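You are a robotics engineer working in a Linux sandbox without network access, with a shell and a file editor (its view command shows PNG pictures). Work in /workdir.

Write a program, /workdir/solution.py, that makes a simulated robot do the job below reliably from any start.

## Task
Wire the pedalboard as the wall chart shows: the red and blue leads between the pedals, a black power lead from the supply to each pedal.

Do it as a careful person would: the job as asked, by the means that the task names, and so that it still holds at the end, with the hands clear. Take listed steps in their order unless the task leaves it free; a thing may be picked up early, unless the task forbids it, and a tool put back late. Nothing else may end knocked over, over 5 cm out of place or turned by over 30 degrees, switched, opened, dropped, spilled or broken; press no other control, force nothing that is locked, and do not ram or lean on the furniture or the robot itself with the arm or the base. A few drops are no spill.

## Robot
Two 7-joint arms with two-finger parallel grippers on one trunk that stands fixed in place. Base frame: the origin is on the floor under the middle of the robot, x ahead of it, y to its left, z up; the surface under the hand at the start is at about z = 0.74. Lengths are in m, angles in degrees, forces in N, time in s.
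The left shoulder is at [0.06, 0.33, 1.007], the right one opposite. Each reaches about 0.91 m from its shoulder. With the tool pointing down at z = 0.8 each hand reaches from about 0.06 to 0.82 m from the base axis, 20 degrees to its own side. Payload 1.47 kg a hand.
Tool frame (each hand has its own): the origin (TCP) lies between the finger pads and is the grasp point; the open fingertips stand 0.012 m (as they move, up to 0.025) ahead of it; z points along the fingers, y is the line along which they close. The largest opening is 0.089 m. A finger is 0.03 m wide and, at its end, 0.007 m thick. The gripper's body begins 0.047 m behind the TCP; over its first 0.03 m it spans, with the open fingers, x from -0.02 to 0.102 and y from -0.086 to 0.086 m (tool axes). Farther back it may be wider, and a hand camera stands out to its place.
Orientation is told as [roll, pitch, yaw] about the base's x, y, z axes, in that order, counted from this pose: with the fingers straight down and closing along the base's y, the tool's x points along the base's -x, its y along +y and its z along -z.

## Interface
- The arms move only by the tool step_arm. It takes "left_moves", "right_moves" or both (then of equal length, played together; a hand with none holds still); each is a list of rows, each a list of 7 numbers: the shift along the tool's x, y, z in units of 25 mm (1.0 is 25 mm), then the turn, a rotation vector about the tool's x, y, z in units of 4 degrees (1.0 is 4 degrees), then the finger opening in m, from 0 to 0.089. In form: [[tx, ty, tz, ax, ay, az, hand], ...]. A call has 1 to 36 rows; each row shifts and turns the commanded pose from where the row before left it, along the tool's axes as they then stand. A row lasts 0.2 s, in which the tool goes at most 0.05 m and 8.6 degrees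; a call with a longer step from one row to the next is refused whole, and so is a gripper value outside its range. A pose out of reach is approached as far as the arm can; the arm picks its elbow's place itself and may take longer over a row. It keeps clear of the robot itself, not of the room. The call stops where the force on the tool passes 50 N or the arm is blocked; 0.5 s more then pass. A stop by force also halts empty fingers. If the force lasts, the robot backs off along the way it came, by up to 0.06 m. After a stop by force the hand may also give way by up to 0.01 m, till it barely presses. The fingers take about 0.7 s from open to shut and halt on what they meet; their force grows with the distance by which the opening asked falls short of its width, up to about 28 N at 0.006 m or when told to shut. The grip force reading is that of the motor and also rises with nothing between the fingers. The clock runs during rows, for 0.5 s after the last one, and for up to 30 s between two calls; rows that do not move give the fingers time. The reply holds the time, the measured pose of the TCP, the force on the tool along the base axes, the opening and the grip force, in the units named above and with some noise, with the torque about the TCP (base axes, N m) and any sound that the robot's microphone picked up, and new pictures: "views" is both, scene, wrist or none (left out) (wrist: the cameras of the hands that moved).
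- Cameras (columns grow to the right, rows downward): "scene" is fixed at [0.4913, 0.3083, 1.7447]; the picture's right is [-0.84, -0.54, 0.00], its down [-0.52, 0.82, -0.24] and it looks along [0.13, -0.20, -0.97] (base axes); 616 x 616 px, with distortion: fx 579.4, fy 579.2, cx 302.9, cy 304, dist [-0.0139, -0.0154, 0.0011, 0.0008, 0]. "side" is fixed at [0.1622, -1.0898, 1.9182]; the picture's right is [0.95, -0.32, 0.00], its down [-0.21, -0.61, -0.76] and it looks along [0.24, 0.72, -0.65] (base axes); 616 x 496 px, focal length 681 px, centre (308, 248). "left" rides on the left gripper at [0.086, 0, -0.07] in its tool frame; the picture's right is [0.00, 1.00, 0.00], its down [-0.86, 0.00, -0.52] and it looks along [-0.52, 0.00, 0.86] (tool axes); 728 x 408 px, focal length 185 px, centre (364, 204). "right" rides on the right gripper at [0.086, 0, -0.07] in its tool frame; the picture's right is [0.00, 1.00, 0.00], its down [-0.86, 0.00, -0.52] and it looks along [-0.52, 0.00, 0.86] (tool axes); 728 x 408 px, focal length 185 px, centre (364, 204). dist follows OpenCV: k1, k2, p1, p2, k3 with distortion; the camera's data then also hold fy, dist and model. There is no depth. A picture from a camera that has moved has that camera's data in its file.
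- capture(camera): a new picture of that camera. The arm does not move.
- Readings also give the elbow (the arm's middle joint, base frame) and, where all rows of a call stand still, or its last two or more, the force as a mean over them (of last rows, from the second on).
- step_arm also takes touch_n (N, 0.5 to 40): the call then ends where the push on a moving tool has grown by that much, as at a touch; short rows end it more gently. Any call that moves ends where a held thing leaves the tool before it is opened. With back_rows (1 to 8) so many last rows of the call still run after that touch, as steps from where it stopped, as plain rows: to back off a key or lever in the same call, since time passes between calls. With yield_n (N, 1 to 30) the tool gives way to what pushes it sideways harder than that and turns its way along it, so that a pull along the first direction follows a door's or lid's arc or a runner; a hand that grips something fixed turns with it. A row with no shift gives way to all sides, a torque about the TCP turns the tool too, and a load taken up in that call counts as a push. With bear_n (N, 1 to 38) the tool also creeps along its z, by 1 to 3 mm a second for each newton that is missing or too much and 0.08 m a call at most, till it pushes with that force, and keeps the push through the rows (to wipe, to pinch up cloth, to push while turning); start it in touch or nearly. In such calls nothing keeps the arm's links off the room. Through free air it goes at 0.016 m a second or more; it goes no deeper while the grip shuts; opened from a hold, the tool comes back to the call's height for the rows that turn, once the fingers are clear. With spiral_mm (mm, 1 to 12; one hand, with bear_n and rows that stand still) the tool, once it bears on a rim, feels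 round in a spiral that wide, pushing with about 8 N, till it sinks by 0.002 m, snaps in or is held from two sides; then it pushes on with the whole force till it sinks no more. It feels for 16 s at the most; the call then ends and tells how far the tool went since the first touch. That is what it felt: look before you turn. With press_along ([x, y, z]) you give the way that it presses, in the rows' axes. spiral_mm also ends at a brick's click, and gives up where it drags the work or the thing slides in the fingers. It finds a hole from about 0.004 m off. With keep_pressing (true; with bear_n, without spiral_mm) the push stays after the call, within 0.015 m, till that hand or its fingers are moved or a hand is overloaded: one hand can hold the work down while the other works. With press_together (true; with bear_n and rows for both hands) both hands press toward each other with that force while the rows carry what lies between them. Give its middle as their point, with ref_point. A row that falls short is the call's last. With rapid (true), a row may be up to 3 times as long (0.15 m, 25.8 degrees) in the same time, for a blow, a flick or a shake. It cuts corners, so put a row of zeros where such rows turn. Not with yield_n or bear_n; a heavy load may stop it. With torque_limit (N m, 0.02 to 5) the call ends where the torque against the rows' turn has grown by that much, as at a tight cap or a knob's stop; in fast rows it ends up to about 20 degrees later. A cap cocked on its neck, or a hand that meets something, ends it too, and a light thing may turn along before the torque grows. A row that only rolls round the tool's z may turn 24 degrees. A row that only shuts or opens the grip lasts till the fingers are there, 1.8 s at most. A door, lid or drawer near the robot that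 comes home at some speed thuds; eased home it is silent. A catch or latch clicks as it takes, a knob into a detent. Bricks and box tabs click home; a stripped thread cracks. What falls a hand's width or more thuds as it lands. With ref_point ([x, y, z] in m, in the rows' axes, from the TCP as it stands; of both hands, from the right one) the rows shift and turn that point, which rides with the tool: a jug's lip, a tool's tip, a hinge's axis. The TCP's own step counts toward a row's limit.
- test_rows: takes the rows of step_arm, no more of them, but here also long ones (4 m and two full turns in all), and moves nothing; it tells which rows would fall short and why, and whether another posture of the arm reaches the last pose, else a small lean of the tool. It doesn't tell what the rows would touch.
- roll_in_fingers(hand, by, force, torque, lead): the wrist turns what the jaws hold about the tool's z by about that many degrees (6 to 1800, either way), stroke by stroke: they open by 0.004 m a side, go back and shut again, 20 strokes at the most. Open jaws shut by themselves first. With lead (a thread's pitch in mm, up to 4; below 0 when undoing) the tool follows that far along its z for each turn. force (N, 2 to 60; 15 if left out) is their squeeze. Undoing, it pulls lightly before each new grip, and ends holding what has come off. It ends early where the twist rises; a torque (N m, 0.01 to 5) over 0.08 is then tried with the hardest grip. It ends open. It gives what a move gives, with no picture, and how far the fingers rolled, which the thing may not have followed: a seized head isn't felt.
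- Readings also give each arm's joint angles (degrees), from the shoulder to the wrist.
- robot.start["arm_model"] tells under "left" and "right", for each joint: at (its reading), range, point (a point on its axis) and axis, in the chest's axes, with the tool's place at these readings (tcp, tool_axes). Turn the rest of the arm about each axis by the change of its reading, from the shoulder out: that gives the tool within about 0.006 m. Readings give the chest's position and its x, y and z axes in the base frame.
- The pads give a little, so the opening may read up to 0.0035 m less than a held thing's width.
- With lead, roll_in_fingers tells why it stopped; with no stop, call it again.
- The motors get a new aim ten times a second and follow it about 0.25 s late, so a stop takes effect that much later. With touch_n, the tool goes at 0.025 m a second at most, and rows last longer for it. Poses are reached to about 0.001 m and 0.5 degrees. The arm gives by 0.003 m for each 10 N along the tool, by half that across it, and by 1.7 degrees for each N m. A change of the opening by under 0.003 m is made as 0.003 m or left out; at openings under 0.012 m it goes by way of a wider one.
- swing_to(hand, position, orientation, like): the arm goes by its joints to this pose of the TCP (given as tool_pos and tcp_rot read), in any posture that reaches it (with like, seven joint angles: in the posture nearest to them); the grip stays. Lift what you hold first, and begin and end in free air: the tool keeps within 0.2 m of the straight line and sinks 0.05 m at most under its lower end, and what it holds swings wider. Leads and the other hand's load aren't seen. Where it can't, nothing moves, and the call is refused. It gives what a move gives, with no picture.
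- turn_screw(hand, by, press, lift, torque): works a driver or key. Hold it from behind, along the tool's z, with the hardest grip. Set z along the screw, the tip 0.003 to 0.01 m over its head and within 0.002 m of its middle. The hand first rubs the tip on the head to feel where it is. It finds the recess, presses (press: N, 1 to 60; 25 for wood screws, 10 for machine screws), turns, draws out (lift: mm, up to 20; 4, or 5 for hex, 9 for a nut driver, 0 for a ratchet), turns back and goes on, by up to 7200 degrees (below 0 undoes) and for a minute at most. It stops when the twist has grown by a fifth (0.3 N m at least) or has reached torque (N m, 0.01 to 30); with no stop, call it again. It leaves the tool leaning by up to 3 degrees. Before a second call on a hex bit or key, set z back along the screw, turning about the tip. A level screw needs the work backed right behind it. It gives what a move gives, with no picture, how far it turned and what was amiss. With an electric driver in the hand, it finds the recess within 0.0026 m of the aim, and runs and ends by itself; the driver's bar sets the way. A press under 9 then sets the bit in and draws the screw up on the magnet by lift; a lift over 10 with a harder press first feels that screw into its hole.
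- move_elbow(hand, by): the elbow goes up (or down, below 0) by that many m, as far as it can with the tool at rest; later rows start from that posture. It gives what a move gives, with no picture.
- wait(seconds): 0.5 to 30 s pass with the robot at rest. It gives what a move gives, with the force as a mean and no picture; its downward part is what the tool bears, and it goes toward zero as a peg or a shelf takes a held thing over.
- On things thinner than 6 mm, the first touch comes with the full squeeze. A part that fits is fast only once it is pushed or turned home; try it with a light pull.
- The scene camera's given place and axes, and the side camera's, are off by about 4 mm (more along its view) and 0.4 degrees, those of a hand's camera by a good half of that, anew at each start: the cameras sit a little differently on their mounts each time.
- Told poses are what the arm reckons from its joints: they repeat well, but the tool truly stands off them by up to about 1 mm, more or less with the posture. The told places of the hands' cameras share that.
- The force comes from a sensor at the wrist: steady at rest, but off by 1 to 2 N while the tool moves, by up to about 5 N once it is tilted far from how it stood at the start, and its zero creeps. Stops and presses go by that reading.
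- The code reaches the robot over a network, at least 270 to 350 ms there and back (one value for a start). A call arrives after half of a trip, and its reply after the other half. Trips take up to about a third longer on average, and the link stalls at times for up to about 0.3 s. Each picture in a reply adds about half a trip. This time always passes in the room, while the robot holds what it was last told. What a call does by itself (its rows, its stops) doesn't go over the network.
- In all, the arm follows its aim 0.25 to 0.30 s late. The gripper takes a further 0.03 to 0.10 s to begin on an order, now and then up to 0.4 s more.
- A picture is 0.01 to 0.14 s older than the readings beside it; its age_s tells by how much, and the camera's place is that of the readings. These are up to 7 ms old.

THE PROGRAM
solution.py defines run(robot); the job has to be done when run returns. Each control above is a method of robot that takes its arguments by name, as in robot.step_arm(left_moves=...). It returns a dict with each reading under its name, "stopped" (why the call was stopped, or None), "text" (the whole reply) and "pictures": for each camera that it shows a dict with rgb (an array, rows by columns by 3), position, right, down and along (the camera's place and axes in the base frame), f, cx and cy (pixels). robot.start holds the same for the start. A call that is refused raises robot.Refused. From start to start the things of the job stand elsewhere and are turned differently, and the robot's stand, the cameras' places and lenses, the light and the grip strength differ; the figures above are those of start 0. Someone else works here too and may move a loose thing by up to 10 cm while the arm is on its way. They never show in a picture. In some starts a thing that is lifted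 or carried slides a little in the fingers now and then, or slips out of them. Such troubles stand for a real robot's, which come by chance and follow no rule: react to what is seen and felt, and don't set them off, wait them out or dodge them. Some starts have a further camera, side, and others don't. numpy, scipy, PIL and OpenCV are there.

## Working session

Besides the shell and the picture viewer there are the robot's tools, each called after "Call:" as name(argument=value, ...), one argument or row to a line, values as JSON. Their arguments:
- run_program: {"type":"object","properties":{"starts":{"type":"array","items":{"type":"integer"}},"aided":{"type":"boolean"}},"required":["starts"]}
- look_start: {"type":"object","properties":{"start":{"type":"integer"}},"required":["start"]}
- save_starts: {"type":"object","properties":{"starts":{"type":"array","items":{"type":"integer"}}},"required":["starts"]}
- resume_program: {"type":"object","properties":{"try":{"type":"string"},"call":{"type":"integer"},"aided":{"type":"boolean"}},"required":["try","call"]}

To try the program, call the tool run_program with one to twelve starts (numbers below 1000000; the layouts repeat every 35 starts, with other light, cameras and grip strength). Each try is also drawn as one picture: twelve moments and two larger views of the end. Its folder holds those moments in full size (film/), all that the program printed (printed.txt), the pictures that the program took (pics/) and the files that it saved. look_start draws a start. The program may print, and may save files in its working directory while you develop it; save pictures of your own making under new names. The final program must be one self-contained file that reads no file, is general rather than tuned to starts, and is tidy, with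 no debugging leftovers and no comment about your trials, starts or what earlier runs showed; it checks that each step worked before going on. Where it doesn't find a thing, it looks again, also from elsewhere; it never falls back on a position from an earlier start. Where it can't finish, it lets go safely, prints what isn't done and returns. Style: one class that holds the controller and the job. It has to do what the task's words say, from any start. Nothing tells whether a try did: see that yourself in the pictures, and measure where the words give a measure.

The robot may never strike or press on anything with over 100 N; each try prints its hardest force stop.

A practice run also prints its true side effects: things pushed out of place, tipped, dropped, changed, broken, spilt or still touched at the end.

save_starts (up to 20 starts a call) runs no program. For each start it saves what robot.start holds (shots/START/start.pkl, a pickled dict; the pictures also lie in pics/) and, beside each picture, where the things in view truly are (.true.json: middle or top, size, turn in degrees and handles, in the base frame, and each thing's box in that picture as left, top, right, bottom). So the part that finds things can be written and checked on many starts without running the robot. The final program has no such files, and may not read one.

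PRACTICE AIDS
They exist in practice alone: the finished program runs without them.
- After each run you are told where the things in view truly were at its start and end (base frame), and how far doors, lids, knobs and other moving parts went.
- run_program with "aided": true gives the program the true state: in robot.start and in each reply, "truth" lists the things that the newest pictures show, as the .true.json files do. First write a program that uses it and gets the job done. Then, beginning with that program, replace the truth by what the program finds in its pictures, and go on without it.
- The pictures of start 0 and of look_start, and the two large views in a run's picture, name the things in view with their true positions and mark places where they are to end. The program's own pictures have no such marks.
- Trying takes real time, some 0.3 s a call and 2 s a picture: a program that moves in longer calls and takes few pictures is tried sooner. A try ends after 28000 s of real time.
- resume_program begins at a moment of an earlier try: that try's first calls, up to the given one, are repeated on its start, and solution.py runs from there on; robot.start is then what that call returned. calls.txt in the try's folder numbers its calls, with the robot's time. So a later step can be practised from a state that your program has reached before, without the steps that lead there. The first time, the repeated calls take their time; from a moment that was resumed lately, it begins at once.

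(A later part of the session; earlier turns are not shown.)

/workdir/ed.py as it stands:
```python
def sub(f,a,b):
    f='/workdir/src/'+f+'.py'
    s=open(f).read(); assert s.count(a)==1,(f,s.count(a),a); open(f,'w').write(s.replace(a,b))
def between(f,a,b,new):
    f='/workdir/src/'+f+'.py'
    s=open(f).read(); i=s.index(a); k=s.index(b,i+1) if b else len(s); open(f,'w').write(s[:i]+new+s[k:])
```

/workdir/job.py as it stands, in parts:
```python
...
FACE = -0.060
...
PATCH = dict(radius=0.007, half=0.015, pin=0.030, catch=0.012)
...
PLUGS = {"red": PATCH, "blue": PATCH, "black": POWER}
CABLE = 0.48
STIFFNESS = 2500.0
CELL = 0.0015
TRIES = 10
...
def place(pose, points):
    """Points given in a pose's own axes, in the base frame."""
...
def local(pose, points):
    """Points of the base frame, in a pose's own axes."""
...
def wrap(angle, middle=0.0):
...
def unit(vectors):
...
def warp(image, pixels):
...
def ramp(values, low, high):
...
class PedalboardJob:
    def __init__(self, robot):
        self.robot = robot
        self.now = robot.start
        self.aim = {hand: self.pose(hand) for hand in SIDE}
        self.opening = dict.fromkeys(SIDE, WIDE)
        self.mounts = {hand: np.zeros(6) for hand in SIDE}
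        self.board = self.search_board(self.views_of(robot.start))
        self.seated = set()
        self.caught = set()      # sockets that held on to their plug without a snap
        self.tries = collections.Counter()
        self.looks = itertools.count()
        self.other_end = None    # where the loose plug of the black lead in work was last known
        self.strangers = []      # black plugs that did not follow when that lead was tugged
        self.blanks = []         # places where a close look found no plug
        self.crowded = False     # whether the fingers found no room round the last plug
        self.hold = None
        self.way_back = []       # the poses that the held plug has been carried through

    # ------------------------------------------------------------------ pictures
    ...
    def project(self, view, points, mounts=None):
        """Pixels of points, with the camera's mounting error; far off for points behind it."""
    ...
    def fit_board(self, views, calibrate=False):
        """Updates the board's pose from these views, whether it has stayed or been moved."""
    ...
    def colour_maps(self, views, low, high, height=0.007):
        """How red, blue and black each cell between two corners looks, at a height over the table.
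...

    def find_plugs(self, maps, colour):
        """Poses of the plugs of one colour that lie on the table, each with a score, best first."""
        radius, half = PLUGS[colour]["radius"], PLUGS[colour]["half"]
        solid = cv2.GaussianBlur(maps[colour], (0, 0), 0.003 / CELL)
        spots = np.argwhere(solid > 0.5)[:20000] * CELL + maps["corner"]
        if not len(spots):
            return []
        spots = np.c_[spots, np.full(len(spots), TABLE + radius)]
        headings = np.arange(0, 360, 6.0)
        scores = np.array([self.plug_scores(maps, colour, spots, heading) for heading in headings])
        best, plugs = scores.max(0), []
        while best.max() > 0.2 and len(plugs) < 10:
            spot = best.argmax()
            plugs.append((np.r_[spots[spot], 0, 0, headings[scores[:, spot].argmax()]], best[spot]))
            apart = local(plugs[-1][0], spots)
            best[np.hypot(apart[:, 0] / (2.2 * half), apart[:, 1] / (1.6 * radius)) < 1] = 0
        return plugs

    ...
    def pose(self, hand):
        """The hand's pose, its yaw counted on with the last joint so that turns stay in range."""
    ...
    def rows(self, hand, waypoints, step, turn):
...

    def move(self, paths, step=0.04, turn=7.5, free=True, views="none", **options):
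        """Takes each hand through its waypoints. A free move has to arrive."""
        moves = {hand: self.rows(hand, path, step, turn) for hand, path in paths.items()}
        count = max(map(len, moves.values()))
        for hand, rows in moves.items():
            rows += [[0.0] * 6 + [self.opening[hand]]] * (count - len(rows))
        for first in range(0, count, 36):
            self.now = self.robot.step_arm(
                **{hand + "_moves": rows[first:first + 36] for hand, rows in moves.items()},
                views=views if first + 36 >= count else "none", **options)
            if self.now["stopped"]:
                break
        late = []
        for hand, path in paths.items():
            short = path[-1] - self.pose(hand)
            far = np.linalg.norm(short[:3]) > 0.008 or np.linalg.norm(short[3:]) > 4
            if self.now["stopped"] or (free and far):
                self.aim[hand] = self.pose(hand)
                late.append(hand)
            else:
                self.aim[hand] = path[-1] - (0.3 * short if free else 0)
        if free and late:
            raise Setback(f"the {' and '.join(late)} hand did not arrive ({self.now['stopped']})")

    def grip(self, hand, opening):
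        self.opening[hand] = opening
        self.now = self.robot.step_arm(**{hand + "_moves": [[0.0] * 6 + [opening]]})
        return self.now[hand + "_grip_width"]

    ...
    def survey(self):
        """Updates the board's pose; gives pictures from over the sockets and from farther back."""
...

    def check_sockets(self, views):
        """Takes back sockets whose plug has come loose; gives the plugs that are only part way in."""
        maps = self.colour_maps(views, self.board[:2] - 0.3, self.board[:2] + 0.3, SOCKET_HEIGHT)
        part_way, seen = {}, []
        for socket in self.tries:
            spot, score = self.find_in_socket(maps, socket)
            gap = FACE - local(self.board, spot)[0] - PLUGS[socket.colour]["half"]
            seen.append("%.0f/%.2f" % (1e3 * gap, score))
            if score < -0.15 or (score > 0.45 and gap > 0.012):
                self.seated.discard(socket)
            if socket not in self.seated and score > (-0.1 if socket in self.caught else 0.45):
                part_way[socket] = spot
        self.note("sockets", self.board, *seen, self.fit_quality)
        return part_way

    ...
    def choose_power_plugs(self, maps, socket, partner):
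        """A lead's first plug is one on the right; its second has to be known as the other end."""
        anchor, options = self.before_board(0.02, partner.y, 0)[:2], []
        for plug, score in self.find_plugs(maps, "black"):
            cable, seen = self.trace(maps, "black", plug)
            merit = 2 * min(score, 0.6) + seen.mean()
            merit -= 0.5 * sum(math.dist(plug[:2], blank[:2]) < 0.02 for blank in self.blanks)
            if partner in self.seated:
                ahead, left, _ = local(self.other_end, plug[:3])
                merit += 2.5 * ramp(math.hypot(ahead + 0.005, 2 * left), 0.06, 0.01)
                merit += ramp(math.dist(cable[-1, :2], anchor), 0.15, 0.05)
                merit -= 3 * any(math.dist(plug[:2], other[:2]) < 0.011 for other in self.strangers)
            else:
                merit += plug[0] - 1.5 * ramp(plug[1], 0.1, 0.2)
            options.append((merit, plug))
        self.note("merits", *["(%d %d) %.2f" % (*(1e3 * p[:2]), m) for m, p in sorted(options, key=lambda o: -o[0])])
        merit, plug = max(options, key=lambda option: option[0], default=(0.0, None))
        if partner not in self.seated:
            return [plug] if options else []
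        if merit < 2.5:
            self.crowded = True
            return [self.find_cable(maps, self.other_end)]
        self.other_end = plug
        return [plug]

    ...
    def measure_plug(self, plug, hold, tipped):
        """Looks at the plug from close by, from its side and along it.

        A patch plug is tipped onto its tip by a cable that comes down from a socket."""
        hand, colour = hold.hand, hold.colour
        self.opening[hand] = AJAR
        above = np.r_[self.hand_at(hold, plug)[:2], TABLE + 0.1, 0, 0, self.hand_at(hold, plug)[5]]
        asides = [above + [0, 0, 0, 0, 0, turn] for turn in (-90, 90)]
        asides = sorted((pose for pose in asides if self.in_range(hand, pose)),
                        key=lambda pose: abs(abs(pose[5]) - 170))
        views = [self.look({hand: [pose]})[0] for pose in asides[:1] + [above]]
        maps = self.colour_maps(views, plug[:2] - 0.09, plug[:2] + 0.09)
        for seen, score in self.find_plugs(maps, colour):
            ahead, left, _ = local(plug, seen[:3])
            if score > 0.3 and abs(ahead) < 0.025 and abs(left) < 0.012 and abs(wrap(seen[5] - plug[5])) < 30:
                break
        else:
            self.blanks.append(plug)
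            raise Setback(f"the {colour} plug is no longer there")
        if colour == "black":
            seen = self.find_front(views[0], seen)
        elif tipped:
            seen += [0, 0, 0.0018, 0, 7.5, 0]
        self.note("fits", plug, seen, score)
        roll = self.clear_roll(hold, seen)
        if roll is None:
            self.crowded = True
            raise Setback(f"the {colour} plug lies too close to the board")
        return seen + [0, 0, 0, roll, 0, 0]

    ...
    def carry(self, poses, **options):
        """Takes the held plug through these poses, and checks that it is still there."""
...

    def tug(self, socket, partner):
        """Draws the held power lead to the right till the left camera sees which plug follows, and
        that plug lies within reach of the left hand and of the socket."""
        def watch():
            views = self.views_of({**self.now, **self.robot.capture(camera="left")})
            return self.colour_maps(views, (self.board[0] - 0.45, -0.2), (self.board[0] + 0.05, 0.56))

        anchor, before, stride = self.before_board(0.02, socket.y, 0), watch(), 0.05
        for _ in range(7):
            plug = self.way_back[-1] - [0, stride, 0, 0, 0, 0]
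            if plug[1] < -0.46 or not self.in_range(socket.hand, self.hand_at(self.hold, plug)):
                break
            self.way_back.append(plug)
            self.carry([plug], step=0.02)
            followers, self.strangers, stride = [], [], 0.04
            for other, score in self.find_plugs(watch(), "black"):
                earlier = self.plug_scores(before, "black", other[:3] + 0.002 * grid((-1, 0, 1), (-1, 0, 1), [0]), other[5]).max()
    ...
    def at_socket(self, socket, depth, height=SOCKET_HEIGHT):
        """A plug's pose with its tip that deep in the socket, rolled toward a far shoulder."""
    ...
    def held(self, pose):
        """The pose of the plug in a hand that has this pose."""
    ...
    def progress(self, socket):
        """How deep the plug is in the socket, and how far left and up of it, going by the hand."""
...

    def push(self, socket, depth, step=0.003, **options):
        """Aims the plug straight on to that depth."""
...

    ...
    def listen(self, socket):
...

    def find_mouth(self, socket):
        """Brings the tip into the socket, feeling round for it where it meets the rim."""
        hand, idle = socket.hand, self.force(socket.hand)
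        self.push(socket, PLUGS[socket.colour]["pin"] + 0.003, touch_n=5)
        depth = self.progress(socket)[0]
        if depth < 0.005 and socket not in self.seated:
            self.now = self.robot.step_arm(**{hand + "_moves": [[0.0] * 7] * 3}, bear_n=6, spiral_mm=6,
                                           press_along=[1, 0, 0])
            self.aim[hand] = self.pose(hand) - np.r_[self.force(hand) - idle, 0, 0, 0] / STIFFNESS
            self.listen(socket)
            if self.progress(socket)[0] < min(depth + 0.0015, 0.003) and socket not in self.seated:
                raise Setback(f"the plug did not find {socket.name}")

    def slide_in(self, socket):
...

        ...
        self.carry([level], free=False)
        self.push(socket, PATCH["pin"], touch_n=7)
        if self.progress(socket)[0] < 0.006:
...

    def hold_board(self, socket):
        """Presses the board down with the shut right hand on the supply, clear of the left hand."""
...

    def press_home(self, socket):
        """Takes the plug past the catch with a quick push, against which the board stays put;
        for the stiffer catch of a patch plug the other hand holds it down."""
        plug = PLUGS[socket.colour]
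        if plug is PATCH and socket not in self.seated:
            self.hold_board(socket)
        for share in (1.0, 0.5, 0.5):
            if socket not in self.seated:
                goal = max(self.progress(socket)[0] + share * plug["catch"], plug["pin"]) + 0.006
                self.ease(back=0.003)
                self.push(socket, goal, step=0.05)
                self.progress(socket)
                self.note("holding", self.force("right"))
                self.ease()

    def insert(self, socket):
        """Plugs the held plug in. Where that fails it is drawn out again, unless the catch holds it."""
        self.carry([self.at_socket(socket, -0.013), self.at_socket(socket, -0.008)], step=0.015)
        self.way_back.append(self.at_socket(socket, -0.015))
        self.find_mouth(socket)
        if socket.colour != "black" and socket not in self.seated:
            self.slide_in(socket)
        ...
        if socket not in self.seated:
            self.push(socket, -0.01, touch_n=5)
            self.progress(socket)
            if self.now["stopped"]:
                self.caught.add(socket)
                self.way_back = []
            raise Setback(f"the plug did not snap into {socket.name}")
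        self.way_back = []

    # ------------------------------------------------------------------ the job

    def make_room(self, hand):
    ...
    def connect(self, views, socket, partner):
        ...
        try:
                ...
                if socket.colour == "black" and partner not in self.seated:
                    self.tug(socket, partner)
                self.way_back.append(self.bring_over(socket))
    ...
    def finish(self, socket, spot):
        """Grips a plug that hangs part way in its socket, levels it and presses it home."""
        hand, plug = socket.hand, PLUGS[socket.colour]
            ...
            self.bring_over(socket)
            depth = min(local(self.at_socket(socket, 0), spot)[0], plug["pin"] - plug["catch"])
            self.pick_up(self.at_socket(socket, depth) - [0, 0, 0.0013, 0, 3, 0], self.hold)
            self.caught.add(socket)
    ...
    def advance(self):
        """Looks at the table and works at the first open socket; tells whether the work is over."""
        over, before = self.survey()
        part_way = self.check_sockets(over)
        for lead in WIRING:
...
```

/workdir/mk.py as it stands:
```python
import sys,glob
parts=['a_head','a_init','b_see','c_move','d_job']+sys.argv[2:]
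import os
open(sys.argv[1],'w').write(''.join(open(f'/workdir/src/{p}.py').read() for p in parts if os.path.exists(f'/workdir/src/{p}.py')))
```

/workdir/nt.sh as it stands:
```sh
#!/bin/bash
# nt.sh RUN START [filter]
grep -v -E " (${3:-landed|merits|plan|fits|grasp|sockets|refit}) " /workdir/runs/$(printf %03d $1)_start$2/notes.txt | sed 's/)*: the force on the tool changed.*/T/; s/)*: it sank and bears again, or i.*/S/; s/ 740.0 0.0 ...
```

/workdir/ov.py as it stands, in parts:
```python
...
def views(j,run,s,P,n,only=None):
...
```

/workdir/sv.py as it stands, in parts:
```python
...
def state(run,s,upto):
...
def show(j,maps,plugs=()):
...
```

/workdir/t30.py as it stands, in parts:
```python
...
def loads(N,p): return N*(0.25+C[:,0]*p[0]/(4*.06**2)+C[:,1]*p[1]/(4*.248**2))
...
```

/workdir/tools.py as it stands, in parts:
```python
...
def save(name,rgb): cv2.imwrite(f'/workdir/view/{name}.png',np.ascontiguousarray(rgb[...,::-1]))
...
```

View /workdir/view/a.png

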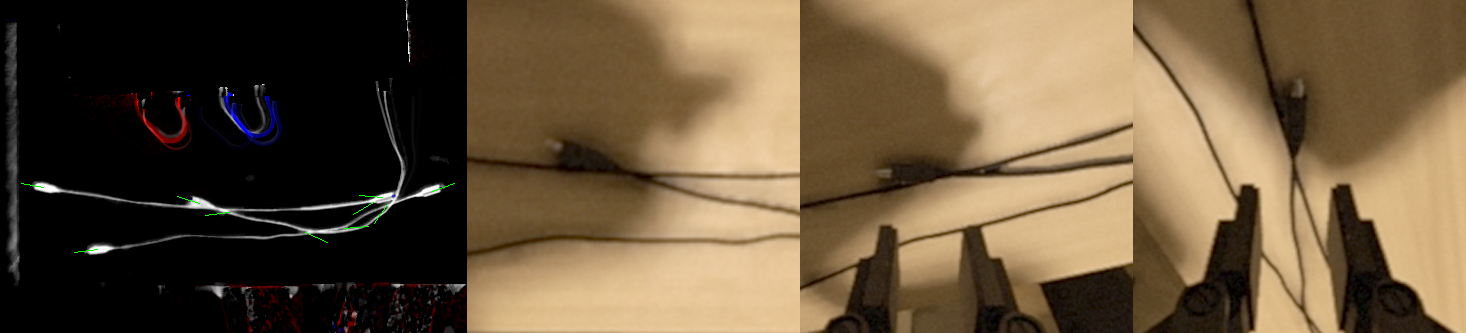

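```bash
cd /workdir && python - <<'E'
from sv import *
j,P=state(25,187,171)
V=views(j,25,187,P,170)+views(j,25,187,P,171); j.fit_board(V)
ims=[]
for a in (173,181,189):
  V=views(j,25,187,P,a)+views(j,25,187,P,a+1); c=np.array([.49,.2])
  for VV in (V,V[:1],V[1:])[:3 if a==173 else 1]:
    maps=j.colour_maps(VV,c-0.09,c+0.09); F=j.find_plugs(maps,'black')
    print([(np.round(p[[0,1,5]]*[1e3,1e3,1]).tolist(),round(float(sc),2)) for p,sc in F])
    ims.append(cv2.resize(show(j,maps,F),None,fx=2.4,fy=2.4))
save('a',np.hstack(ims))
E
```

```text
[([490.0, 196.0, 276.0], 0.69), ([477.0, 154.0, 102.0], 0.57), ([496.0, 214.0, 72.0], 0.39), ([433.0, 284.0, 102.0], 0.36), ([483.0, 182.0, 234.0], 0.28), ([489.0, 224.0, 72.0], 0.27), ([484.0, 164.0, 60.0], 0.25), ([489.0, 287.0, 84.0], 0.25)]
[([490.0, 194.0, 276.0], 0.67), ([477.0, 154.0, 102.0], 0.64), ([486.0, 223.0, 108.0], 0.38), ([499.0, 205.0, 60.0], 0.36), ([466.0, 125.0, 258.0], 0.32), ([481.0, 172.0, 102.0], 0.28)]
[([490.0, 202.0, 78.0], 0.75), ([483.0, 158.0, 60.0], 0.37), ([433.0, 284.0, 102.0], 0.36), ([486.0, 220.0, 114.0], 0.28), ([489.0, 284.0, 84.0], 0.26)]
[([492.0, 202.0, 282.0], 0.68), ([477.0, 154.0, 102.0], 0.58), ([433.0, 284.0, 102.0], 0.39), ([484.0, 185.0, 234.0], 0.35), ([489.0, 280.0, 84.0], 0.28), ([484.0, 164.0, 60.0], 0.26), ([486.0, 230.0, 108.0], 0.22)]
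[([492.0, 202.0, 282.0], 0.71), ([477.0, 152.0, 102.0], 0.56), ([433.0, 284.0, 102.0], 0.37), ([484.0, 185.0, 234.0], 0.34), ([484.0, 162.0, 60.0], 0.31), ([489.0, 284.0, 84.0], 0.27)]
```

View /workdir/view/a.png

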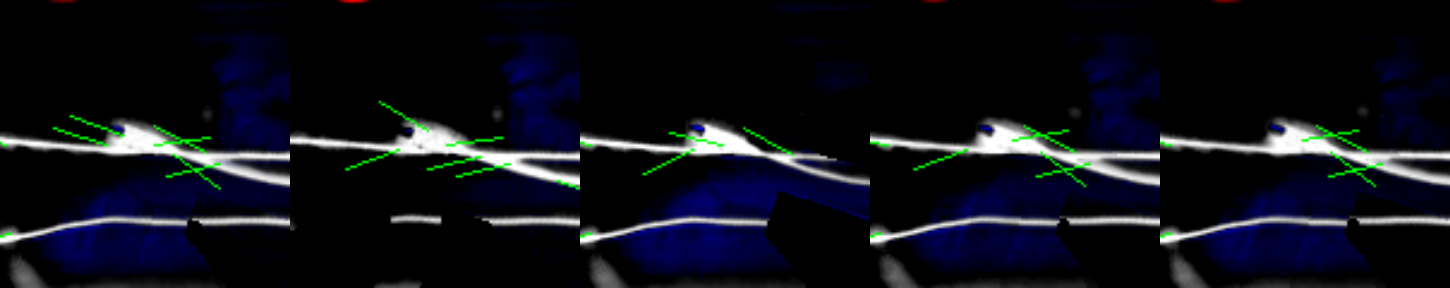

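```bash
cd /workdir && python - <<'E'
import json,glob,collections
C=collections.Counter()
for d in sorted(glob.glob('runs/02*')):
    try: L=[json.loads(l) for l in open(d+'/log.jsonl')]
    except: continue
    for e in L:
        if e.get('heard'):
            a=e['args']; r=a.get('left_moves') or a.get('right_moves') or [[0]*7]
            kind=(str(e['heard'])[:60],e['call'],'fwd' if r[0][0]>0.2 else 'back' if r[0][0]<-0.05 else 'other',len(r)==1,tuple(k for k in a if k not in('left_moves','right_moves','views')))
            C[kind]+=1
            if kind[2]!='fwd': print(d,e['n'],kind,[round(x,2) for x in r[0]])
for k,v in C.items(): print(v,k)
E
```

```text
runs/021_start131 268 ('snap', 'step_arm', 'other', False, ('bear_n', 'spiral_mm', 'press_along')) [0.0, 0.0, 0.0, 0.0, 0.0, 0.0, 0.0]
runs/024_start187 206 ('pop', 'step_arm', 'back', True, ()) [-0.37, -0.01, -0.01, 0.02, -0.22, 0.0, 0.0]
runs/025_start189 139 ('snap', 'step_arm', 'back', True, ()) [-0.22, 0.01, 0.04, 0.02, -0.17, 0.0, 0.0]
199 ('snap', 'step_arm', 'fwd', True, ())
1 ('snap', 'step_arm', 'other', False, ('bear_n', 'spiral_mm', 'press_along'))
1 ('pop', 'step_arm', 'back', True, ())
1 ('snap', 'step_arm', 'back', True, ())
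```

```bash
cd /workdir && python - <<'E'
from ed import *
f='d_job'
between(f,"    def push(self, socket, depth, step=0.003, **options):","    def find_mouth(self, socket):",'''    def push(self, socket, plug, depth, step=0.05, **options):
        """Aims the plug, from this pose, straight on to that depth."""
        mouth = self.at_socket(socket, 0)
        goal = np.r_[place(mouth, [depth, *local(mouth, plug[:3])[1:]]), plug[3:]]
        self.carry([goal], step=step, free=False, **options)

''')
between(f,"    def hold_board(self, socket):","    def insert(self, socket):",'''    def press_home(self, socket):
        """Takes the plug past the catch with a quick push, against which the board stays put.

        The push is aimed upward by as much as the arm sags under it, lest the pin jam."""
        plug, straight = PLUGS[socket.colour], self.held(self.pose(socket.hand))
        for share in (1.0, 0.5, 0.5):
            if socket not in self.seated:
                depth = self.progress(socket)[0]
                goal = max(depth + share * plug["catch"], plug["pin"]) + 0.006
                self.push(socket, straight, depth - 0.003)
                self.push(socket, straight - SAG, goal)
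                self.push(socket, straight, self.progress(socket)[0])

''')
sub(f,'''self.push(socket, PLUGS[socket.colour]["pin"] + 0.003, touch_n=5)''','''self.push(socket, self.held(self.aim[hand]), PLUGS[socket.colour]["pin"] + 0.003, 0.003, touch_n=5)''')
sub(f,'''self.push(socket, PATCH["pin"], touch_n=7)''','''self.push(socket, level, PATCH["pin"], 0.003, touch_n=7)''')
sub(f,'''self.push(socket, -0.01, touch_n=5)''','''self.push(socket, self.held(self.aim[socket.hand]), -0.01, 0.003, touch_n=5)''')
sub(f,'''            self.now = self.robot.step_arm(**{hand + "_moves": [[0.0] * 7] * 3}, bear_n=6, spiral_mm=6,
                                           press_along=[1, 0, 0])
''','''            self.play({hand: [[0.0] * 7] * 3}, bear_n=6, spiral_mm=6, press_along=[1, 0, 0])
''')
sub(f,'''/ STIFFNESS
            self.listen(socket)
''','''/ STIFFNESS
''')
sub(f,"def tug(self, socket, partner):","def tug(self, socket):")
sub(f,"self.tug(socket, partner)","self.tug(socket)")
sub(f,'''            self.blanks.append(plug)
''','''            self.crowded = any(math.dist(plug[:2], blank[:2]) < 0.02 for blank in self.blanks)
            self.blanks.append(plug)
''')
sub(f,'''        self.way_back.append(self.at_socket(socket, -0.015))
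''','''        self.way_back.append(self.at_socket(socket, -0.015))
        self.entered = socket
''')
sub(f,'''            depth = min(local(self.at_socket(socket, 0), spot)[0], plug["pin"] - plug["catch"])
''','''            gap = self.gap_of(socket, spot)
            depth = plug["pin"] - max(gap, plug["catch"])
''')
sub(f,'''            self.caught.add(socket)
            self.carry([self.at_socket(socket, depth)], free=False)
            self.press_home(socket)
''','''            self.caught.add(socket)
            self.entered = socket
            self.carry([self.at_socket(socket, depth)], free=False)
            self.press_home(socket)
            if gap < SEATED_GAP:
                self.seated.add(socket)
''')
sub(f,'''"""Grips a plug that hangs part way in its socket, levels it and presses it home."""''','''"""Grips a plug that stands in its socket, levels it and presses it home.

        One that already looked home and cannot be pressed any farther has no snap left to give."""''')
sub(f,'''            gap = FACE - local(self.board, spot)[0] - PLUGS[socket.colour]["half"]
''','''            gap = self.gap_of(socket, spot)
''')
sub(f,"gap > 0.012):","gap > SEATED_GAP + 0.003):")
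sub(f,'''    def check_sockets(self, views):''','''    def gap_of(self, socket, spot):
        return FACE - local(self.board, spot)[0] - PLUGS[socket.colour]["half"]

    def check_sockets(self, views):''')
sub(f,'''        over, before = self.survey()
''','''        self.entered = None
        over, before = self.survey()
''')
sub(f,'''for seen, score in self.find_plugs(maps, colour):
            ahead''','''for seen, score in self.find_plugs(maps, colour, plug[5]):
            ahead''')
sub(f,'''        for plug, score in self.find_plugs(maps, "black"):
            cable''','''        for plug, score in self.find_plugs(maps, "black", self.other_end[5] if partner in self.seated else None):
            cable''')
sub(f,'''self.find_plugs(watch(), "black"):''','''self.find_plugs(watch(), "black", 90):''')
sub('a_head',"STIFFNESS = 2500.0\n","SEATED_GAP = 0.0065\nSTIFFNESS = 2500.0\nSAG = np.array([0, 0, -0.003, 0, 1.1, 0])\n")
sub('a_init',"        self.hold = None\n","        self.hold = None\n        self.entered = None      # the socket that the held plug is at\n")
sub('b_see','''    def find_plugs(self, maps, colour):
        """Poses of the plugs of one colour that lie on the table, each with a score, best first."""''','''    def find_plugs(self, maps, colour, facing=None):
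        """Poses of the plugs of one colour that lie on the table, each with a score, best first.

        Where another cable makes it doubtful which end is the tip, facing is the likely heading."""''')
sub('b_see','''        best, plugs = scores.max(0), []
''','''        if facing is not None:
            scores -= 0.25 * ramp(abs(wrap(headings - facing)), 40, 120)[:, None]
        best, plugs = scores.max(0), []
''')
sub('c_move','''            self.now = self.robot.step_arm(
                **{hand + "_moves": rows[first:first + 36] for hand, rows in moves.items()},
                views=views if first + 36 >= count else "none", **options)
''','''            self.play({hand: rows[first:first + 36] for hand, rows in moves.items()},
                      views=views if first + 36 >= count else "none", **options)
''')
sub('c_move','''        self.now = self.robot.step_arm(**{hand + "_moves": [[0.0] * 6 + [opening]]})
''','''        self.play({hand: [[0.0] * 6 + [opening]]})
''')
sub('c_move','''    def move(self, paths''','''    def play(self, moves, **options):
        """Runs the rows of each hand, and listens for a plug that snaps into its socket."""
        self.now = self.robot.step_arm(**{hand + "_moves": rows for hand, rows in moves.items()}, **options)
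        if self.entered and "snap" in (self.now.get("heard") or ""):
            self.seated.add(self.entered)

    def move(self, paths''')
E
grep -n "ease\|hold_board\|listen" src/[a-d]_*.py; python mk.py job.py && python mk.py solution.py dev1 && python -c "import job" && echo ok
```

```text
src/c_move.py:26:        """Runs the rows of each hand, and listens for a plug that snaps into its socket."""
ok
```

Call:
run_program(
  starts=[187,189,184],
  aided=true,
)

```text
start 187: the program ran to its end; ended at 567 s after 237 calls; force stops 0; side effects: none; picture: runs/026_start187/film.png
truly, at the start (base frame, m): red patch lead middle [0.57, 0.275, 0.744]; red patch plug middle [0.57, 0.383, 0.747], turned -2.0 degrees; red patch plug middle [0.57, 0.167, 0.747], turned -5.0 degrees; blue patch lead middle [0.616, -0.076, 0.744]; blue patch plug middle [0.593, 0.029, 0.747], turned 16.0 degrees; blue patch plug middle [0.64, -0.182, 0.747], turned 10.0 degrees; power lead middle [0.524, 0.185, 0.742]; power plug middle [0.524, 0.441, 0.746], turned 0.0 degrees; power plug middle [0.521, -0.071, 0.746], turned 180.0 degrees; power lead middle [0.593, 0.072, 0.742]; power plug middle [0.625, 0.325, 0.746], turned -7.0 degrees; power plug middle [0.56, -0.182, 0.746], turned 173.0 degrees; power lead middle [0.464, 0.102, 0.742]; power plug middle [0.418, 0.354, 0.746], turned 10.0 degrees; power plug middle [0.508, -0.15, 0.746], turned -170.0 degrees; polishing cloth middle [0.597, -0.315, 0.752], its own corners [[0.548, -0.215, 0.742], [0.492, -0.39, 0.741], [0.696, -0.408, 0.741], [0.689, -0.222, 0.741]], 44% lying open
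truly, at the end (base frame, m): red patch lead middle [0.596, 0.243, 0.777]; red patch plug middle [0.664, 0.227, 0.782], turned 95.0 degrees; red patch plug middle [0.659, 0.279, 0.782], turned -127.0 degrees; blue patch lead middle [0.606, 0.124, 0.776]; blue patch plug middle [0.669, 0.162, 0.782], turned 69.0 degrees; blue patch plug middle [0.674, 0.109, 0.782], turned -85.0 degrees; power lead middle [0.541, 0.02, 0.759]; power plug middle [0.668, 0.076, 0.782], turned -84.0 degrees; power plug middle [0.676, -0.014, 0.782], turned -88.0 degrees; power lead middle [0.586, 0.107, 0.757]; power plug middle [0.648, 0.311, 0.782], turned -84.0 degrees; power plug middle [0.681, -0.081, 0.782], turned -88.0 degrees; power lead middle [0.548, 0.059, 0.758]; power plug middle [0.658, 0.194, 0.782], turned -101.0 degrees; power plug middle [0.678, -0.048, 0.782], turned 98.0 degrees; polishing cloth middle [0.597, -0.315, 0.752], its own corners [[0.548, -0.215, 0.742], [0.492, -0.39, 0.741], [0.696, -0.408, 0.741], [0.689, -0.222, 0.741]], 44% lying open
All ten plugs are home.
time 567.3

start 189: the program ran to its end; ended at 670 s after 274 calls; force stops 0; side effects: none; picture: runs/026_start189/film.png
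truly, at the start (base frame, m): red patch lead middle [0.597, 0.269, 0.744]; red patch plug middle [0.583, 0.376, 0.747], turned 5.0 degrees; red patch plug middle [0.611, 0.162, 0.747], turned 2.0 degrees; blue patch lead middle [0.599, -0.036, 0.744]; blue patch plug middle [0.612, 0.071, 0.747], turned -9.0 degrees; blue patch plug middle [0.587, -0.143, 0.747], turned -13.0 degrees; power lead middle [0.506, 0.07, 0.742]; power plug middle [0.518, 0.325, 0.746], turned -3.0 degrees; power plug middle [0.49, -0.185, 0.746], turned 176.0 degrees; power lead middle [0.485, 0.142, 0.745]; power plug middle [0.475, 0.395, 0.746], turned 1.0 degrees; power plug middle [0.573, -0.085, 0.746], turned -133.0 degrees; power lead middle [0.424, 0.069, 0.742]; power plug middle [0.397, 0.323, 0.746], turned 6.0 degrees; power plug middle [0.448, -0.186, 0.746], turned -174.0 degrees; polishing cloth middle [0.597, -0.315, 0.752], its own corners [[0.548, -0.215, 0.742], [0.492, -0.39, 0.741], [0.696, -0.408, 0.741], [0.689, -0.222, 0.741]], 44% lying open
truly, at the end (base frame, m): red patch lead middle [0.606, 0.195, 0.777]; red patch plug middle [0.675, 0.183, 0.782], turned 98.0 degrees; red patch plug middle [0.668, 0.235, 0.782], turned 110.0 degrees; blue patch lead middle [0.622, 0.079, 0.777]; blue patch plug middle [0.684, 0.118, 0.782], turned -80.0 degrees; blue patch plug middle [0.691, 0.066, 0.782], turned -82.0 degrees; power lead middle [0.567, 0.01, 0.758]; power plug middle [0.671, 0.15, 0.782], turned -84.0 degrees; power plug middle [0.703, -0.09, 0.782], turned -75.0 degrees; power lead middle [0.605, 0.062, 0.759]; power plug middle [0.655, 0.266, 0.782], turned 99.0 degrees; power plug middle [0.708, -0.124, 0.782], turned 96.0 degrees; power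 lead middle [0.563, -0.035, 0.76]; power plug middle [0.686, 0.033, 0.782], turned -86.0 degrees; power plug middle [0.698, -0.057, 0.782], turned -81.0 degrees; polishing cloth middle [0.597, -0.315, 0.752], its own corners [[0.548, -0.215, 0.742], [0.492, -0.39, 0.741], [0.696, -0.408, 0.741], [0.689, -0.222, 0.741]], 44% lying open
Setback: the plug did not snap into supply 3
Setback: the plug did not snap into tuner 9V
All ten plugs are home.
time 670.1

start 184: the program ran to its end; ended at 686 s after 301 calls; force stops 0; side effects: none; picture: runs/026_start184/film.png
truly, at the start (base frame, m): red patch lead middle [0.608, 0.29, 0.744]; red patch plug middle [0.607, 0.398, 0.747], turned -2.0 degrees; red patch plug middle [0.608, 0.182, 0.747], turned -5.0 degrees; blue patch lead middle [0.589, 0.032, 0.744]; blue patch plug middle [0.572, 0.139, 0.747], turned 6.0 degrees; blue patch plug middle [0.605, -0.075, 0.747], turned 3.0 degrees; power lead middle [0.53, 0.137, 0.742]; power plug middle [0.524, 0.393, 0.746], turned 1.0 degrees; power plug middle [0.533, -0.119, 0.746], turned -179.0 degrees; power lead middle [0.482, 0.126, 0.742]; power plug middle [0.475, 0.381, 0.746], turned 1.0 degrees; power plug middle [0.487, -0.13, 0.746], turned -179.0 degrees; power lead middle [0.442, 0.044, 0.742]; power plug middle [0.413, 0.298, 0.746], turned 6.0 degrees; power plug middle [0.467, -0.211, 0.746], turned -174.0 degrees; polishing cloth middle [0.598, -0.315, 0.752], its own corners [[0.548, -0.215, 0.742], [0.492, -0.389, 0.741], [0.696, -0.408, 0.741], [0.689, -0.222, 0.741]], 44% lying open
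truly, at the end (base frame, m): red patch lead middle [0.653, 0.219, 0.777]; red patch plug middle [0.72, 0.198, 0.782], turned 90.0 degrees; red patch plug middle [0.72, 0.251, 0.782], turned 91.0 degrees; blue patch lead middle [0.654, 0.101, 0.777]; blue patch plug middle [0.72, 0.133, 0.782], turned -84.0 degrees; blue patch plug middle [0.72, 0.08, 0.782], turned -91.0 degrees; power lead middle [0.59, 0.039, 0.758]; power plug middle [0.711, 0.166, 0.782], turned -92.0 degrees; power plug middle [0.712, -0.077, 0.782], turned -89.0 degrees; power lead middle [0.581, -0.005, 0.759]; power plug middle [0.712, 0.047, 0.782], turned -89.0 degrees; power plug middle [0.712, -0.043, 0.782], turned -86.0 degrees; power lead middle [0.632, 0.086, 0.757]; power plug middle [0.712, 0.283, 0.782], turned -87.0 degrees; power plug middle [0.712, -0.11, 0.782], turned -92.0 degrees; polishing cloth middle [0.598, -0.315, 0.752], its own corners [[0.548, -0.215, 0.742], [0.492, -0.389, 0.741], [0.696, -0.408, 0.741], [0.689, -0.222, 0.741]], 44% lying open
Setback: the plug did not snap into tuner OUT
Setback: the plug did not snap into compressor IN
Setback: the plug did not snap into overdrive IN
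All ten plugs are home.
time 686.1
```

```bash
cd /workdir && for s in 184 189; do ./nt.sh 26 $s "landed|merits|plan|fits|grasp|refit|watch|follower" | sed 's/ \[(.*//' | cut -c1-90 | head -75; done
```

```text
5 t=19 calibrated [728.6 111.2 2.5]
9 t=32 sockets [732.8 110.8 2.3]
9 t=32 socket tuner OUT
19 t=60 at [ 0.9 0.1 -1.8] [-0.1 -0.2 -0.3] T
20 t=66 at [16.7 -0.1 0.1] [-1.5 0. -0.1] S
22 t=68 at [17.8 0.6 -0.7] [ 1.3 0.5 -0.8] T
24 t=71 at [26.7 1.6 -1.3] [-16.9 0.9 0.6] 
25 t=72 at [26.8 1.6 -1.3] [ 4.3 2.6 -4.2] 
27 t=74 at [32.6 2.1 -0.7] [-10.8 2.8 -2.3] 
28 t=75 at [32.5 2.1 -0.6] [ 3. 2.6 -2.9] 
30 t=78 at [37.9 2.7 -0.5] [-11.2 3.7 -1.5] 
32 t=80 at [35.4 2.4 -0.4] [-8. 1.4 1.7] T
34 t=84 SETBACK the plug did not snap into tuner OUT
38 t=92 sockets [742.4 111.0 0.5] 12/0.95
38 t=92 socket tuner OUT
44 t=106 at [17.8 0.7 0.4] [ 0.9 2.8 -1.5] 
46 t=108 at [30.2 1.3 -0.9] [-9.9 2.5 -3.5] 
47 t=110 at [30.2 1.3 -0.9] [ 2.2 2.9 -3.3] 
49 t=112 at [36.2 1.7 -1. ] [-10.1 3.4 -3.4] 
50 t=113 at [36.2 1.8 -1. ] [ 2.6 3. -3.7] 
52 t=115 at [42.6 1.9 -1.1] [-8.2 3.4 -3.9] snap 
59 t=129 sockets [749.7 110.5 -1.0] 2/0.61
59 t=129 socket compressor IN
69 t=158 at [11.9 0.4 -0.8] [ 1.3 0.5 -1.5] T
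71 t=160 at [12.5 0.9 -0.3] [ 2.8 0.4 -2.5] T
73 t=162 at [30.4 1.9 -1.6] [-6.5 4. -5.2] 
74 t=164 at [30.5 1.9 -1.7] [ 5.3 3. -6.5] 
76 t=166 at [36.9 2.5 -1.8] [-7.9 3.9 -4. ] 
77 t=167 at [37. 2.5 -1.9] [ 5.4 2.8 -5.9] 
79 t=169 at [44. 2.5 -2.1] [-7.8 3.9 -4.6] 
81 t=171 at [41.4 2.2 -2. ] [-7.2 1. 1.4] T
83 t=176 SETBACK the plug did not snap into compressor IN
86 t=184 sockets [762.2 108.4 -4.4] 7/0.57 10/0.84
86 t=184 socket compressor IN
92 t=198 at [18. 0.6 -0.6] [ 0.5 1.4 -2.6] 
94 t=201 at [29.4 0.8 -1.3] [-10.3 1.9 -5. ] 
95 t=202 at [29.9 0.8 -1.1] [ 5.3 0.8 -6. ] 
97 t=204 at [32.5 0.5 -1.1] [-21.9 3. -0.3] snap 
104 t=220 sockets [769.7 107.1 -4.5] 5/0.85 4/0.66
104 t=220 socket compressor OUT
114 t=248 at [-0.6 -0.1 0.9] [-1.1 1.9 -0.4] T
115 t=253 at [15.5 1.8 0.9] [-0.6 0.6 -0.2] S
117 t=256 at [17.1 1.9 -0.3] [ 1.8 -1.5 -1.3] T
119 t=258 at [28.5 1.7 -0.7] [-15.6 -0.1 2.7] snap 
126 t=273 sockets [769.1 107.4 -4.4] 3/0.42 4/0.75 5/0.94
126 t=273 socket overdrive IN
136 t=301 at [ 1.2 -0.9 0.7] [-1.7 -0.6 -0.9] T
137 t=305 at [12.1 0.4 -1.1] [-1.1 -0.4 -1.1] S
139 t=308 at [12. 0.8 -1.5] [-0.8 0. -0.6] T
141 t=310 at [29. -1.5 -0.9] [-14.3 1.5 -1.5] 
142 t=312 at [29. -1.3 -0.9] [ 2.1 -2.6 -3.6] 
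144 t=314 at [33.9 -2.6 -0.5] [-17.6 0.6 0.2] 
145 t=315 at [33.8 -2.5 -0.5] [ 1.1 -3.2 -2.8] 
147 t=317 at [38.7 -3.4 -0.2] [-16.7 -0.7 -1.5] 
149 t=320 at [38.7 -3.4 -0.2] [-0.9 -0.4 -1.1] T
151 t=323 SETBACK the plug did not snap into overdrive IN
154 t=332 sockets [780.9 105.3 -1.9] 5/0.72 5/0.77 5/0.91 11/0.93
154 t=332 socket overdrive IN
160 t=346 at [17.8 1.6 -0.4] [-1.8 2.1 -2.3] 
162 t=349 at [28.7 0.7 -1.3] [-14.9 1.1 -2.2] snap 
169 t=363 sockets [784.8 104.7 -0.9] 5/0.70 5/0.59 4/0.94 4/0.92
169 t=363 socket supply 3
184 t=394 at [ 0.5 0.9 -0.3] [0.1 0.3 0. ] T
185 t=406 at [7.9 1.2 0.9] [-1.3 0.3 -0.5] S
187 t=408 at [13.8 1.3 0.8] [-8.7 -2.9 -0.7] snap 
194 t=420 sockets [785.9 104.8 -0.0] 4/0.50 4/0.82 4/0.89 4/0.90 4/0.62
194 t=420 socket tuner 9V
204 t=445 at [-1.5 -0.2 0.4] [-0.4 -0.6 -0.5] T
205 t=452 at [ 2.9 0.3 -0.4] [-1.6 -0.7 0.2] S
207 t=455 at [8.4 0.4 0. ] [-14.3 -0.3 -3.2] snap 
213 t=467 sockets [786.4 104.5 -0.4] 4/0.44 5/0.72 5/0.93 5/0.88 4/0.59 4/0.59
213 t=467 socket supply 2
228 t=497 at [ 1.2 1.4 -0.4] [-1.1 1.3 -0.1] T
229 t=508 at [8. 0.9 0.9] [-2.2 0.3 -1. ] S
231 t=511 at [12.2 0.9 0.5] [-12.6 -3.2 0.8] snap 
5 t=20 calibrated [718.2 96.1 4.8]
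9 t=34 sockets [720.3 96.4 5.1]
9 t=34 socket tuner OUT
19 t=61 at [12.6 0.4 -0.6] [ 2.9 0. -0.4] T
21 t=64 at [17.1 0.9 0.2] [ 0.8 0.3 -0.6] T
23 t=67 at [29.7 0.8 -0.3] [-11.3 0.4 0. ] snap 
30 t=79 sockets [721.3 96.6 4.6] 5/0.98
30 t=79 socket compressor IN
40 t=107 at [ 1.4 0.2 -0.7] [-0.8 -0.1 -0.6] T
41 t=111 at [16.8 0.1 -1.1] [-0.8 0. -1.3] S
43 t=114 at [17.2 0.5 -0.9] [ 1.4 0.9 -0.6] T
45 t=116 at [29.3 0.4 -1.3] [-12.8 1.6 0.3] snap 
52 t=127 sockets [721.1 96.4 4.8] 4/0.95 4/0.86
52 t=127 socket compressor OUT
62 t=153 at [12.1 0.3 -0.4] [ 2.9 -0.3 -1.5] T
64 t=156 at [18.3 0.2 0.1] [ 2.1 -0.2 -0.9] T
66 t=158 at [29.5 0.3 -0.3] [-11.5 0.1 -1.1] snap 
73 t=170 sockets [722.0 96.6 4.6] 4/0.78 4/0.91 4/0.81
73 t=170 socket overdrive IN
83 t=198 at [11.2 0.2 -0.1] [ 2.6 0.4 -1.3] T
85 t=202 at [17.8 0.6 0.1] [ 1.3 0.8 -1.4] T
87 t=204 at [28.6 0.6 -0.2] [-12.5 3.3 -0.5] snap 
93 t=215 sockets [721.4 96.6 4.5] 5/0.96 4/0.80 3/0.93 3/0.84
93 t=215 socket supply 3
108 t=248 at [-0.7 0.9 0.4] [-0.7 0. 0.4] T
109 t=265 at [6.6 0.6 1.8] [ -2.4 -3.7 -11.8] 
111 t=268 at [16.1 -0.9 1.4] [-4.5 -4.7 -8.3] 
112 t=269 at [16.4 -0.8 1.7] [-6.1 -5. -5.6] 
114 t=271 at [24.6 -2.1 1.4] [ -2.8 -4.6 -10.8] 
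115 t=272 at [25.3 -2.1 1.6] [-5. -5.6 -6.1] 
117 t=274 at [33.9 -3. 1.3] [ -1.4 -5.5 -10.7] 
119 t=277 at [33.7 -2.7 1.8] [-5.3 -2. -1.8] T
121 t=281 SETBACK the plug did not snap into supply 3
125 t=289 sockets [732.8 96.3 8.0] 0/0.71 -1/0.81 -0/0.77 -0/0.74 5/0.48
125 t=289 socket supply 3
131 t=303 at [0.3 0.6 0. ] [-2.9 1.3 -0.3] 
133 t=306 at [10.7 0.3 0.2] [-8.7 -1.3 -0.5] snap 
139 t=318 sockets [739.5 97.2 9.1] 4/0.83 4/0.92 5/0.91 5/0.85 4/0.72
139 t=318 socket tuner 9V
149 t=342 at [-2. -0. -0.6] [-0.7 0.3 -0.4] T
150 t=360 at [ 3.8 0.3 -0.2] [-8.4 -2.5 -3. ] 
152 t=362 at [11.1 1.7 0.2] [-6.7 0.3 -6.7] 
153 t=363 at [12. 1.8 0.2] [-0.7 1.8 -4. ] 
155 t=366 at [16. 2.1 0.1] [-8.5 1.9 -4.3] 
156 t=367 at [15.5 2.3 0.1] [-0.9 3.1 -4.6] 
158 t=369 at [19.5 2.6 0.4] [-9.6 3.1 -2.4] 
160 t=373 at [-8.9 0.7 0.8] [ 0. 0.5 -0.2] 
164 t=384 SETBACK the plug did not snap into tuner 9V
168 t=392 sockets [746.7 99.4 7.1] 4/0.87 2/0.79 3/0.87 4/0.86 4/0.80 4/-0.34
168 t=392 socket tuner 9V
178 t=416 at [-1.8 0.3 0.2] [-0.1 0.4 -0.2] T
179 t=426 at [ 3.2 0.6 -0. ] [-1.4 0.3 0.6] S
181 t=428 at [9.6 0.7 0.1] [-6.7 0.2 -8.8] snap 
188 t=440 sockets [749.7 98.9 6.2] 5/0.96 4/0.87 4/0.93 3/0.85 4/0.78 3/0.47
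188 t=440 socket supply 2
201 t=468 at [ 1.3 0.6 -0.1] [-1.9 -1. 0.5] T
202 t=479 at [ 6.9 -0. 1.1] [-2.8 -1.5 -0.3] S
204 t=481 at [12.1 -0.1 0.8] [-10.8 -2.3 -0.3] snap 
210 t=493 sockets [751.8 99.3 6.8] 4/0.79 4/0.94 3/0.88 4/0.84 3/0.75 4/0.55 4/0.66
210 t=493 socket compressor 9V
220 t=517 at [-1.9 0.1 -0.1] [ 0. 0.4 -0.3] T
221 t=529 at [3.2 0.9 0.7] [-1.6 0.6 -0.1] S
223 t=531 at [7.6 0.8 0.7] [-15.2 0. 0.8] snap 
230 t=546 sockets [751.3 99.3 6.9] 5/0.96 4/0.79 3/0.95 4/0.85 4/0.87 3/0.43 3/0.87 4/0.74
230 t=546 socket supply 1
243 t=574 at [ 2.7 1.1 -0.4] [ 0.4 0.4 -0.1] T
244 t=591 at [ 4.9 0.5 -0.2] [-7. 4.5 -6.2] 
246 t=594 at [13.3 -0.6 -0.6] [-6.9 2.5 -7.1] snap 
253 t=608 sockets [754.8 99.4 8.0] 5/0.97 5/0.86 5/0.89 5/0.87 4/0.76 5/0.39 4/0.77 5/0.64
253 t=608 socket overdrive 9V
263 t=633 at [-2.8 0. 0.3] [-1.2 0.9 -0.5] T
264 t=649 at [2.5 1.5 1. ] [-1.1 -0.1 -0.8] S
266 t=651 at [6.7 0.9 0.9] [-19.3 3.2 2.6] snap 
272 t=665 sockets [754.0 99.2 8.0] 3/0.66 3/0.85 3/0.89 4/0.77 3/0.72 5/0.42 4/0.76 3/0.73
```

```bash
cd /workdir && python - <<'E'
from sv import *
j,P=state(26,184,9); print(list(P)[:12])
V=views(j,26,184,P,4)+views(j,26,184,P,5); j.fit_board(V)
xs=np.arange(0.08,-0.09,-0.0004); ys=np.arange(0.26,-0.26,-0.0004)
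ims=[]
for n in (4,5):
  V=views(j,26,184,P,n); out=0; tot=0
  g=np.stack(np.meshgrid(xs,ys,[0.062],indexing='ij'),-1)[:,:,0]; W=place(j.board,g)
  for v in V:
    w=(unit(v['eye']-W)[...,2]**30*warp(v['free'],j.project(v,W)))[...,None]; out=out+w*warp(v['rgb'],j.project(v,W)); tot=tot+w
  im=np.ascontiguousarray(gam((out/(tot+1e-30)).clip(0,255).astype('u1')))
  for y in np.arange(-0.25,0.26,0.05): c=int((0.26-y)/0.0004); cv2.line(im,(c,0),(c,12),(255,255,255)); cv2.putText(im,'%d'%round(y*1e3),(c,25),0,0.4,(255,255,255))
  for x in np.arange(-0.06,0.07,0.02): r=int((0.08-x)/0.0004); cv2.line(im,(0,r),(12,r),(255,255,255)); cv2.putText(im,'%d'%round(x*1e3),(14,r),0,0.4,(255,255,255))
  ims.append(im)
save('a',ims[0])
E
./nt.sh 25 184 "landed|merits|plan|fits|grasp|refit|watch|follower" | sed 's/ \[(.*//' | cut -c1-90 | head -64
```

```text
[0, 4, 5, 8, 9, 11, 12, 17, 37, 38, 40, 58]
5 t=21 calibrated [728.6 111.3 2.5]
9 t=35 sockets [732.3 111.0 2.4]
9 t=35 socket tuner OUT
19 t=65 at [13.9 0.8 -0. ] [ 2.3 0.2 -1. ] T
21 t=68 at [19.8 1.1 0.1] [ 0.2 1.9 -1.9] T
23 t=74 holding [701.9 -44.5 826.3 -10.0 9.6 -177.5] [0.1 -0.2 2.6 0.0 -0.1 0.1]
24 t=76 holding [1.0 0.5 2.1 -0.2 0.2 0.1] [-8.7 -4.6 21.2] None
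24 t=76 at [19.4 1.2 -0.2] [ 1.9 0.2 -1.6] 
26 t=78 at [28.4 1.5 -1.5] [-19.4 -0.1 5.7] 
26 t=78 holding [-8.9 -4.6 25.8]
27 t=79 at [28.3 1.6 -1.6] [ 3.8 0.6 -2.4] 
29 t=81 at [30.9 1.3 -2. ] [-18.9 0.1 5.3] 
29 t=81 holding [-7.5 -3.8 26.5]
30 t=82 at [30.9 1.4 -1.9] [ 6.5 1.4 -2.6] 
32 t=85 at [34.2 1.8 -2. ] [-17.5 1.2 0. ] 
32 t=85 holding [-5.7 -2.6 24.2]
34 t=88 at [22.5 1.8 -1.9] [-0.2 1.2 -1.2] T
37 t=94 SETBACK the plug did not snap into tuner OUT
41 t=104 sockets [737.6 111.1 1.7] 22/0.75
41 t=104 socket tuner OUT
49 t=124 holding [704.1 -44.2 826.2 -10.0 10.1 -179.0] [-0.2 0.3 2.7 0.0 -0.3 -0.0]
50 t=126 holding [0.9 0.9 2.3 -0.2 0.0 -0.0] [-8.5 -4.3 20.8] None
50 t=126 at [7.5 0.7 0.8] [ 0.5 0.4 -0.8] 
52 t=128 at [28.4 1.9 0.2] [-15.9 -1.2 2.9] 
52 t=128 holding [-8.4 -4.7 25.9]
53 t=130 at [28.4 2. 0.4] [ 4. -1.9 -4.7] 
55 t=132 at [35.9 1.9 1.1] [-8.8 -2.1 1.2] snap 
55 t=132 holding [-10.8 -5.8 27.2]
63 t=151 sockets [743.0 110.4 -0.0] 7/0.86
63 t=151 socket compressor IN
77 t=188 sockets [742.1 110.6 0.1] 5/0.53 -3/-0.42
77 t=188 socket compressor IN
87 t=214 at [11.1 0.9 -1.5] [ 0.2 -0.4 -1.2] T
89 t=217 at [14.2 0.9 -0.2] [ 4.6 -0.4 -4.2] T
91 t=223 holding [705.8 -43.2 826.2 -10.0 10.5 -179.9] [-0.6 1.4 2.9 0.1 -0.2 0.4]
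92 t=224 holding [-0.3 1.5 2.6 0.0 0.0 0.4] [-9.3 -5.5 21.4] None
92 t=224 at [13.8 0.8 -0.1] [ 2.7 -0.6 -1.6] 
94 t=226 at [27.5 1.3 -1.1] [-20.6 0.7 6.6] 
94 t=226 holding [-7.5 -4.6 25.6]
95 t=228 at [27.9 1.4 -1. ] [ 4.6 -0.7 -3.6] 
97 t=230 at [32.1 1.2 -1.1] [-15.9 0.3 3.4] 
97 t=230 holding [-6.9 -4.6 26.2]
98 t=231 at [32.5 1.2 -1.1] [ 5.4 -0.4 -3.7] 
100 t=233 at [39.6 1.1 -0.5] [-11.3 0.7 2.1] snap 
100 t=233 holding [-8. -5.2 27. ]
108 t=251 sockets [746.0 110.8 -0.1] 4/0.83 4/0.68
108 t=251 socket compressor OUT
118 t=277 at [11.3 1.1 0.2] [-0.5 2.2 -0.5] T
120 t=280 at [18.8 1.2 0.1] [ 2.6 1.7 -0.9] T
122 t=286 holding [707.8 -56.3 826.3 -10.0 9.8 -180.7] [0.3 0.0 2.7 0.0 -0.1 0.1]
123 t=287 holding [0.9 0.1 2.5 -0.1 0.2 0.1] [-9.6 -5.1 21.6] None
123 t=287 at [18.6 1.3 0.1] [ 2.4 0.2 -1.7] 
125 t=290 at [30.5 1.1 0.2] [-12.9 1.5 2.3] snap 
125 t=290 holding [-12.2 -6.5 26.7]
133 t=307 sockets [746.9 110.1 -0.8] 5/0.71 4/0.81 5/0.82
133 t=307 socket overdrive IN
143 t=334 at [3.9 0.7 0.5] [-1.5 0. -0.6] T
144 t=343 at [16.6 0.8 0.3] [-0.1 0.8 -0.4] S
146 t=345 at [18.6 1.1 0.2] [-0.7 -0.1 -0.8] T
148 t=351 holding [708.9 -108.4 826.5 -10.0 5.9 -180.7] [-0.1 -0.0 1.6 0.4 0.2 0.1]
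149 t=353 holding [1.0 0.6 1.4 0.3 0.1 0.1] [-10.9 -4.5 22.6] None
149 t=353 at [18.7 1.2 0.2] [ 2.1 -0.6 -2.2] 
151 t=355 at [29.3 1.4 -1. ] [ 9. -1.8 -3.4] snap ): the force on the tool passed 
151 t=355 holding [-1.6 -0.3 3.7]
```

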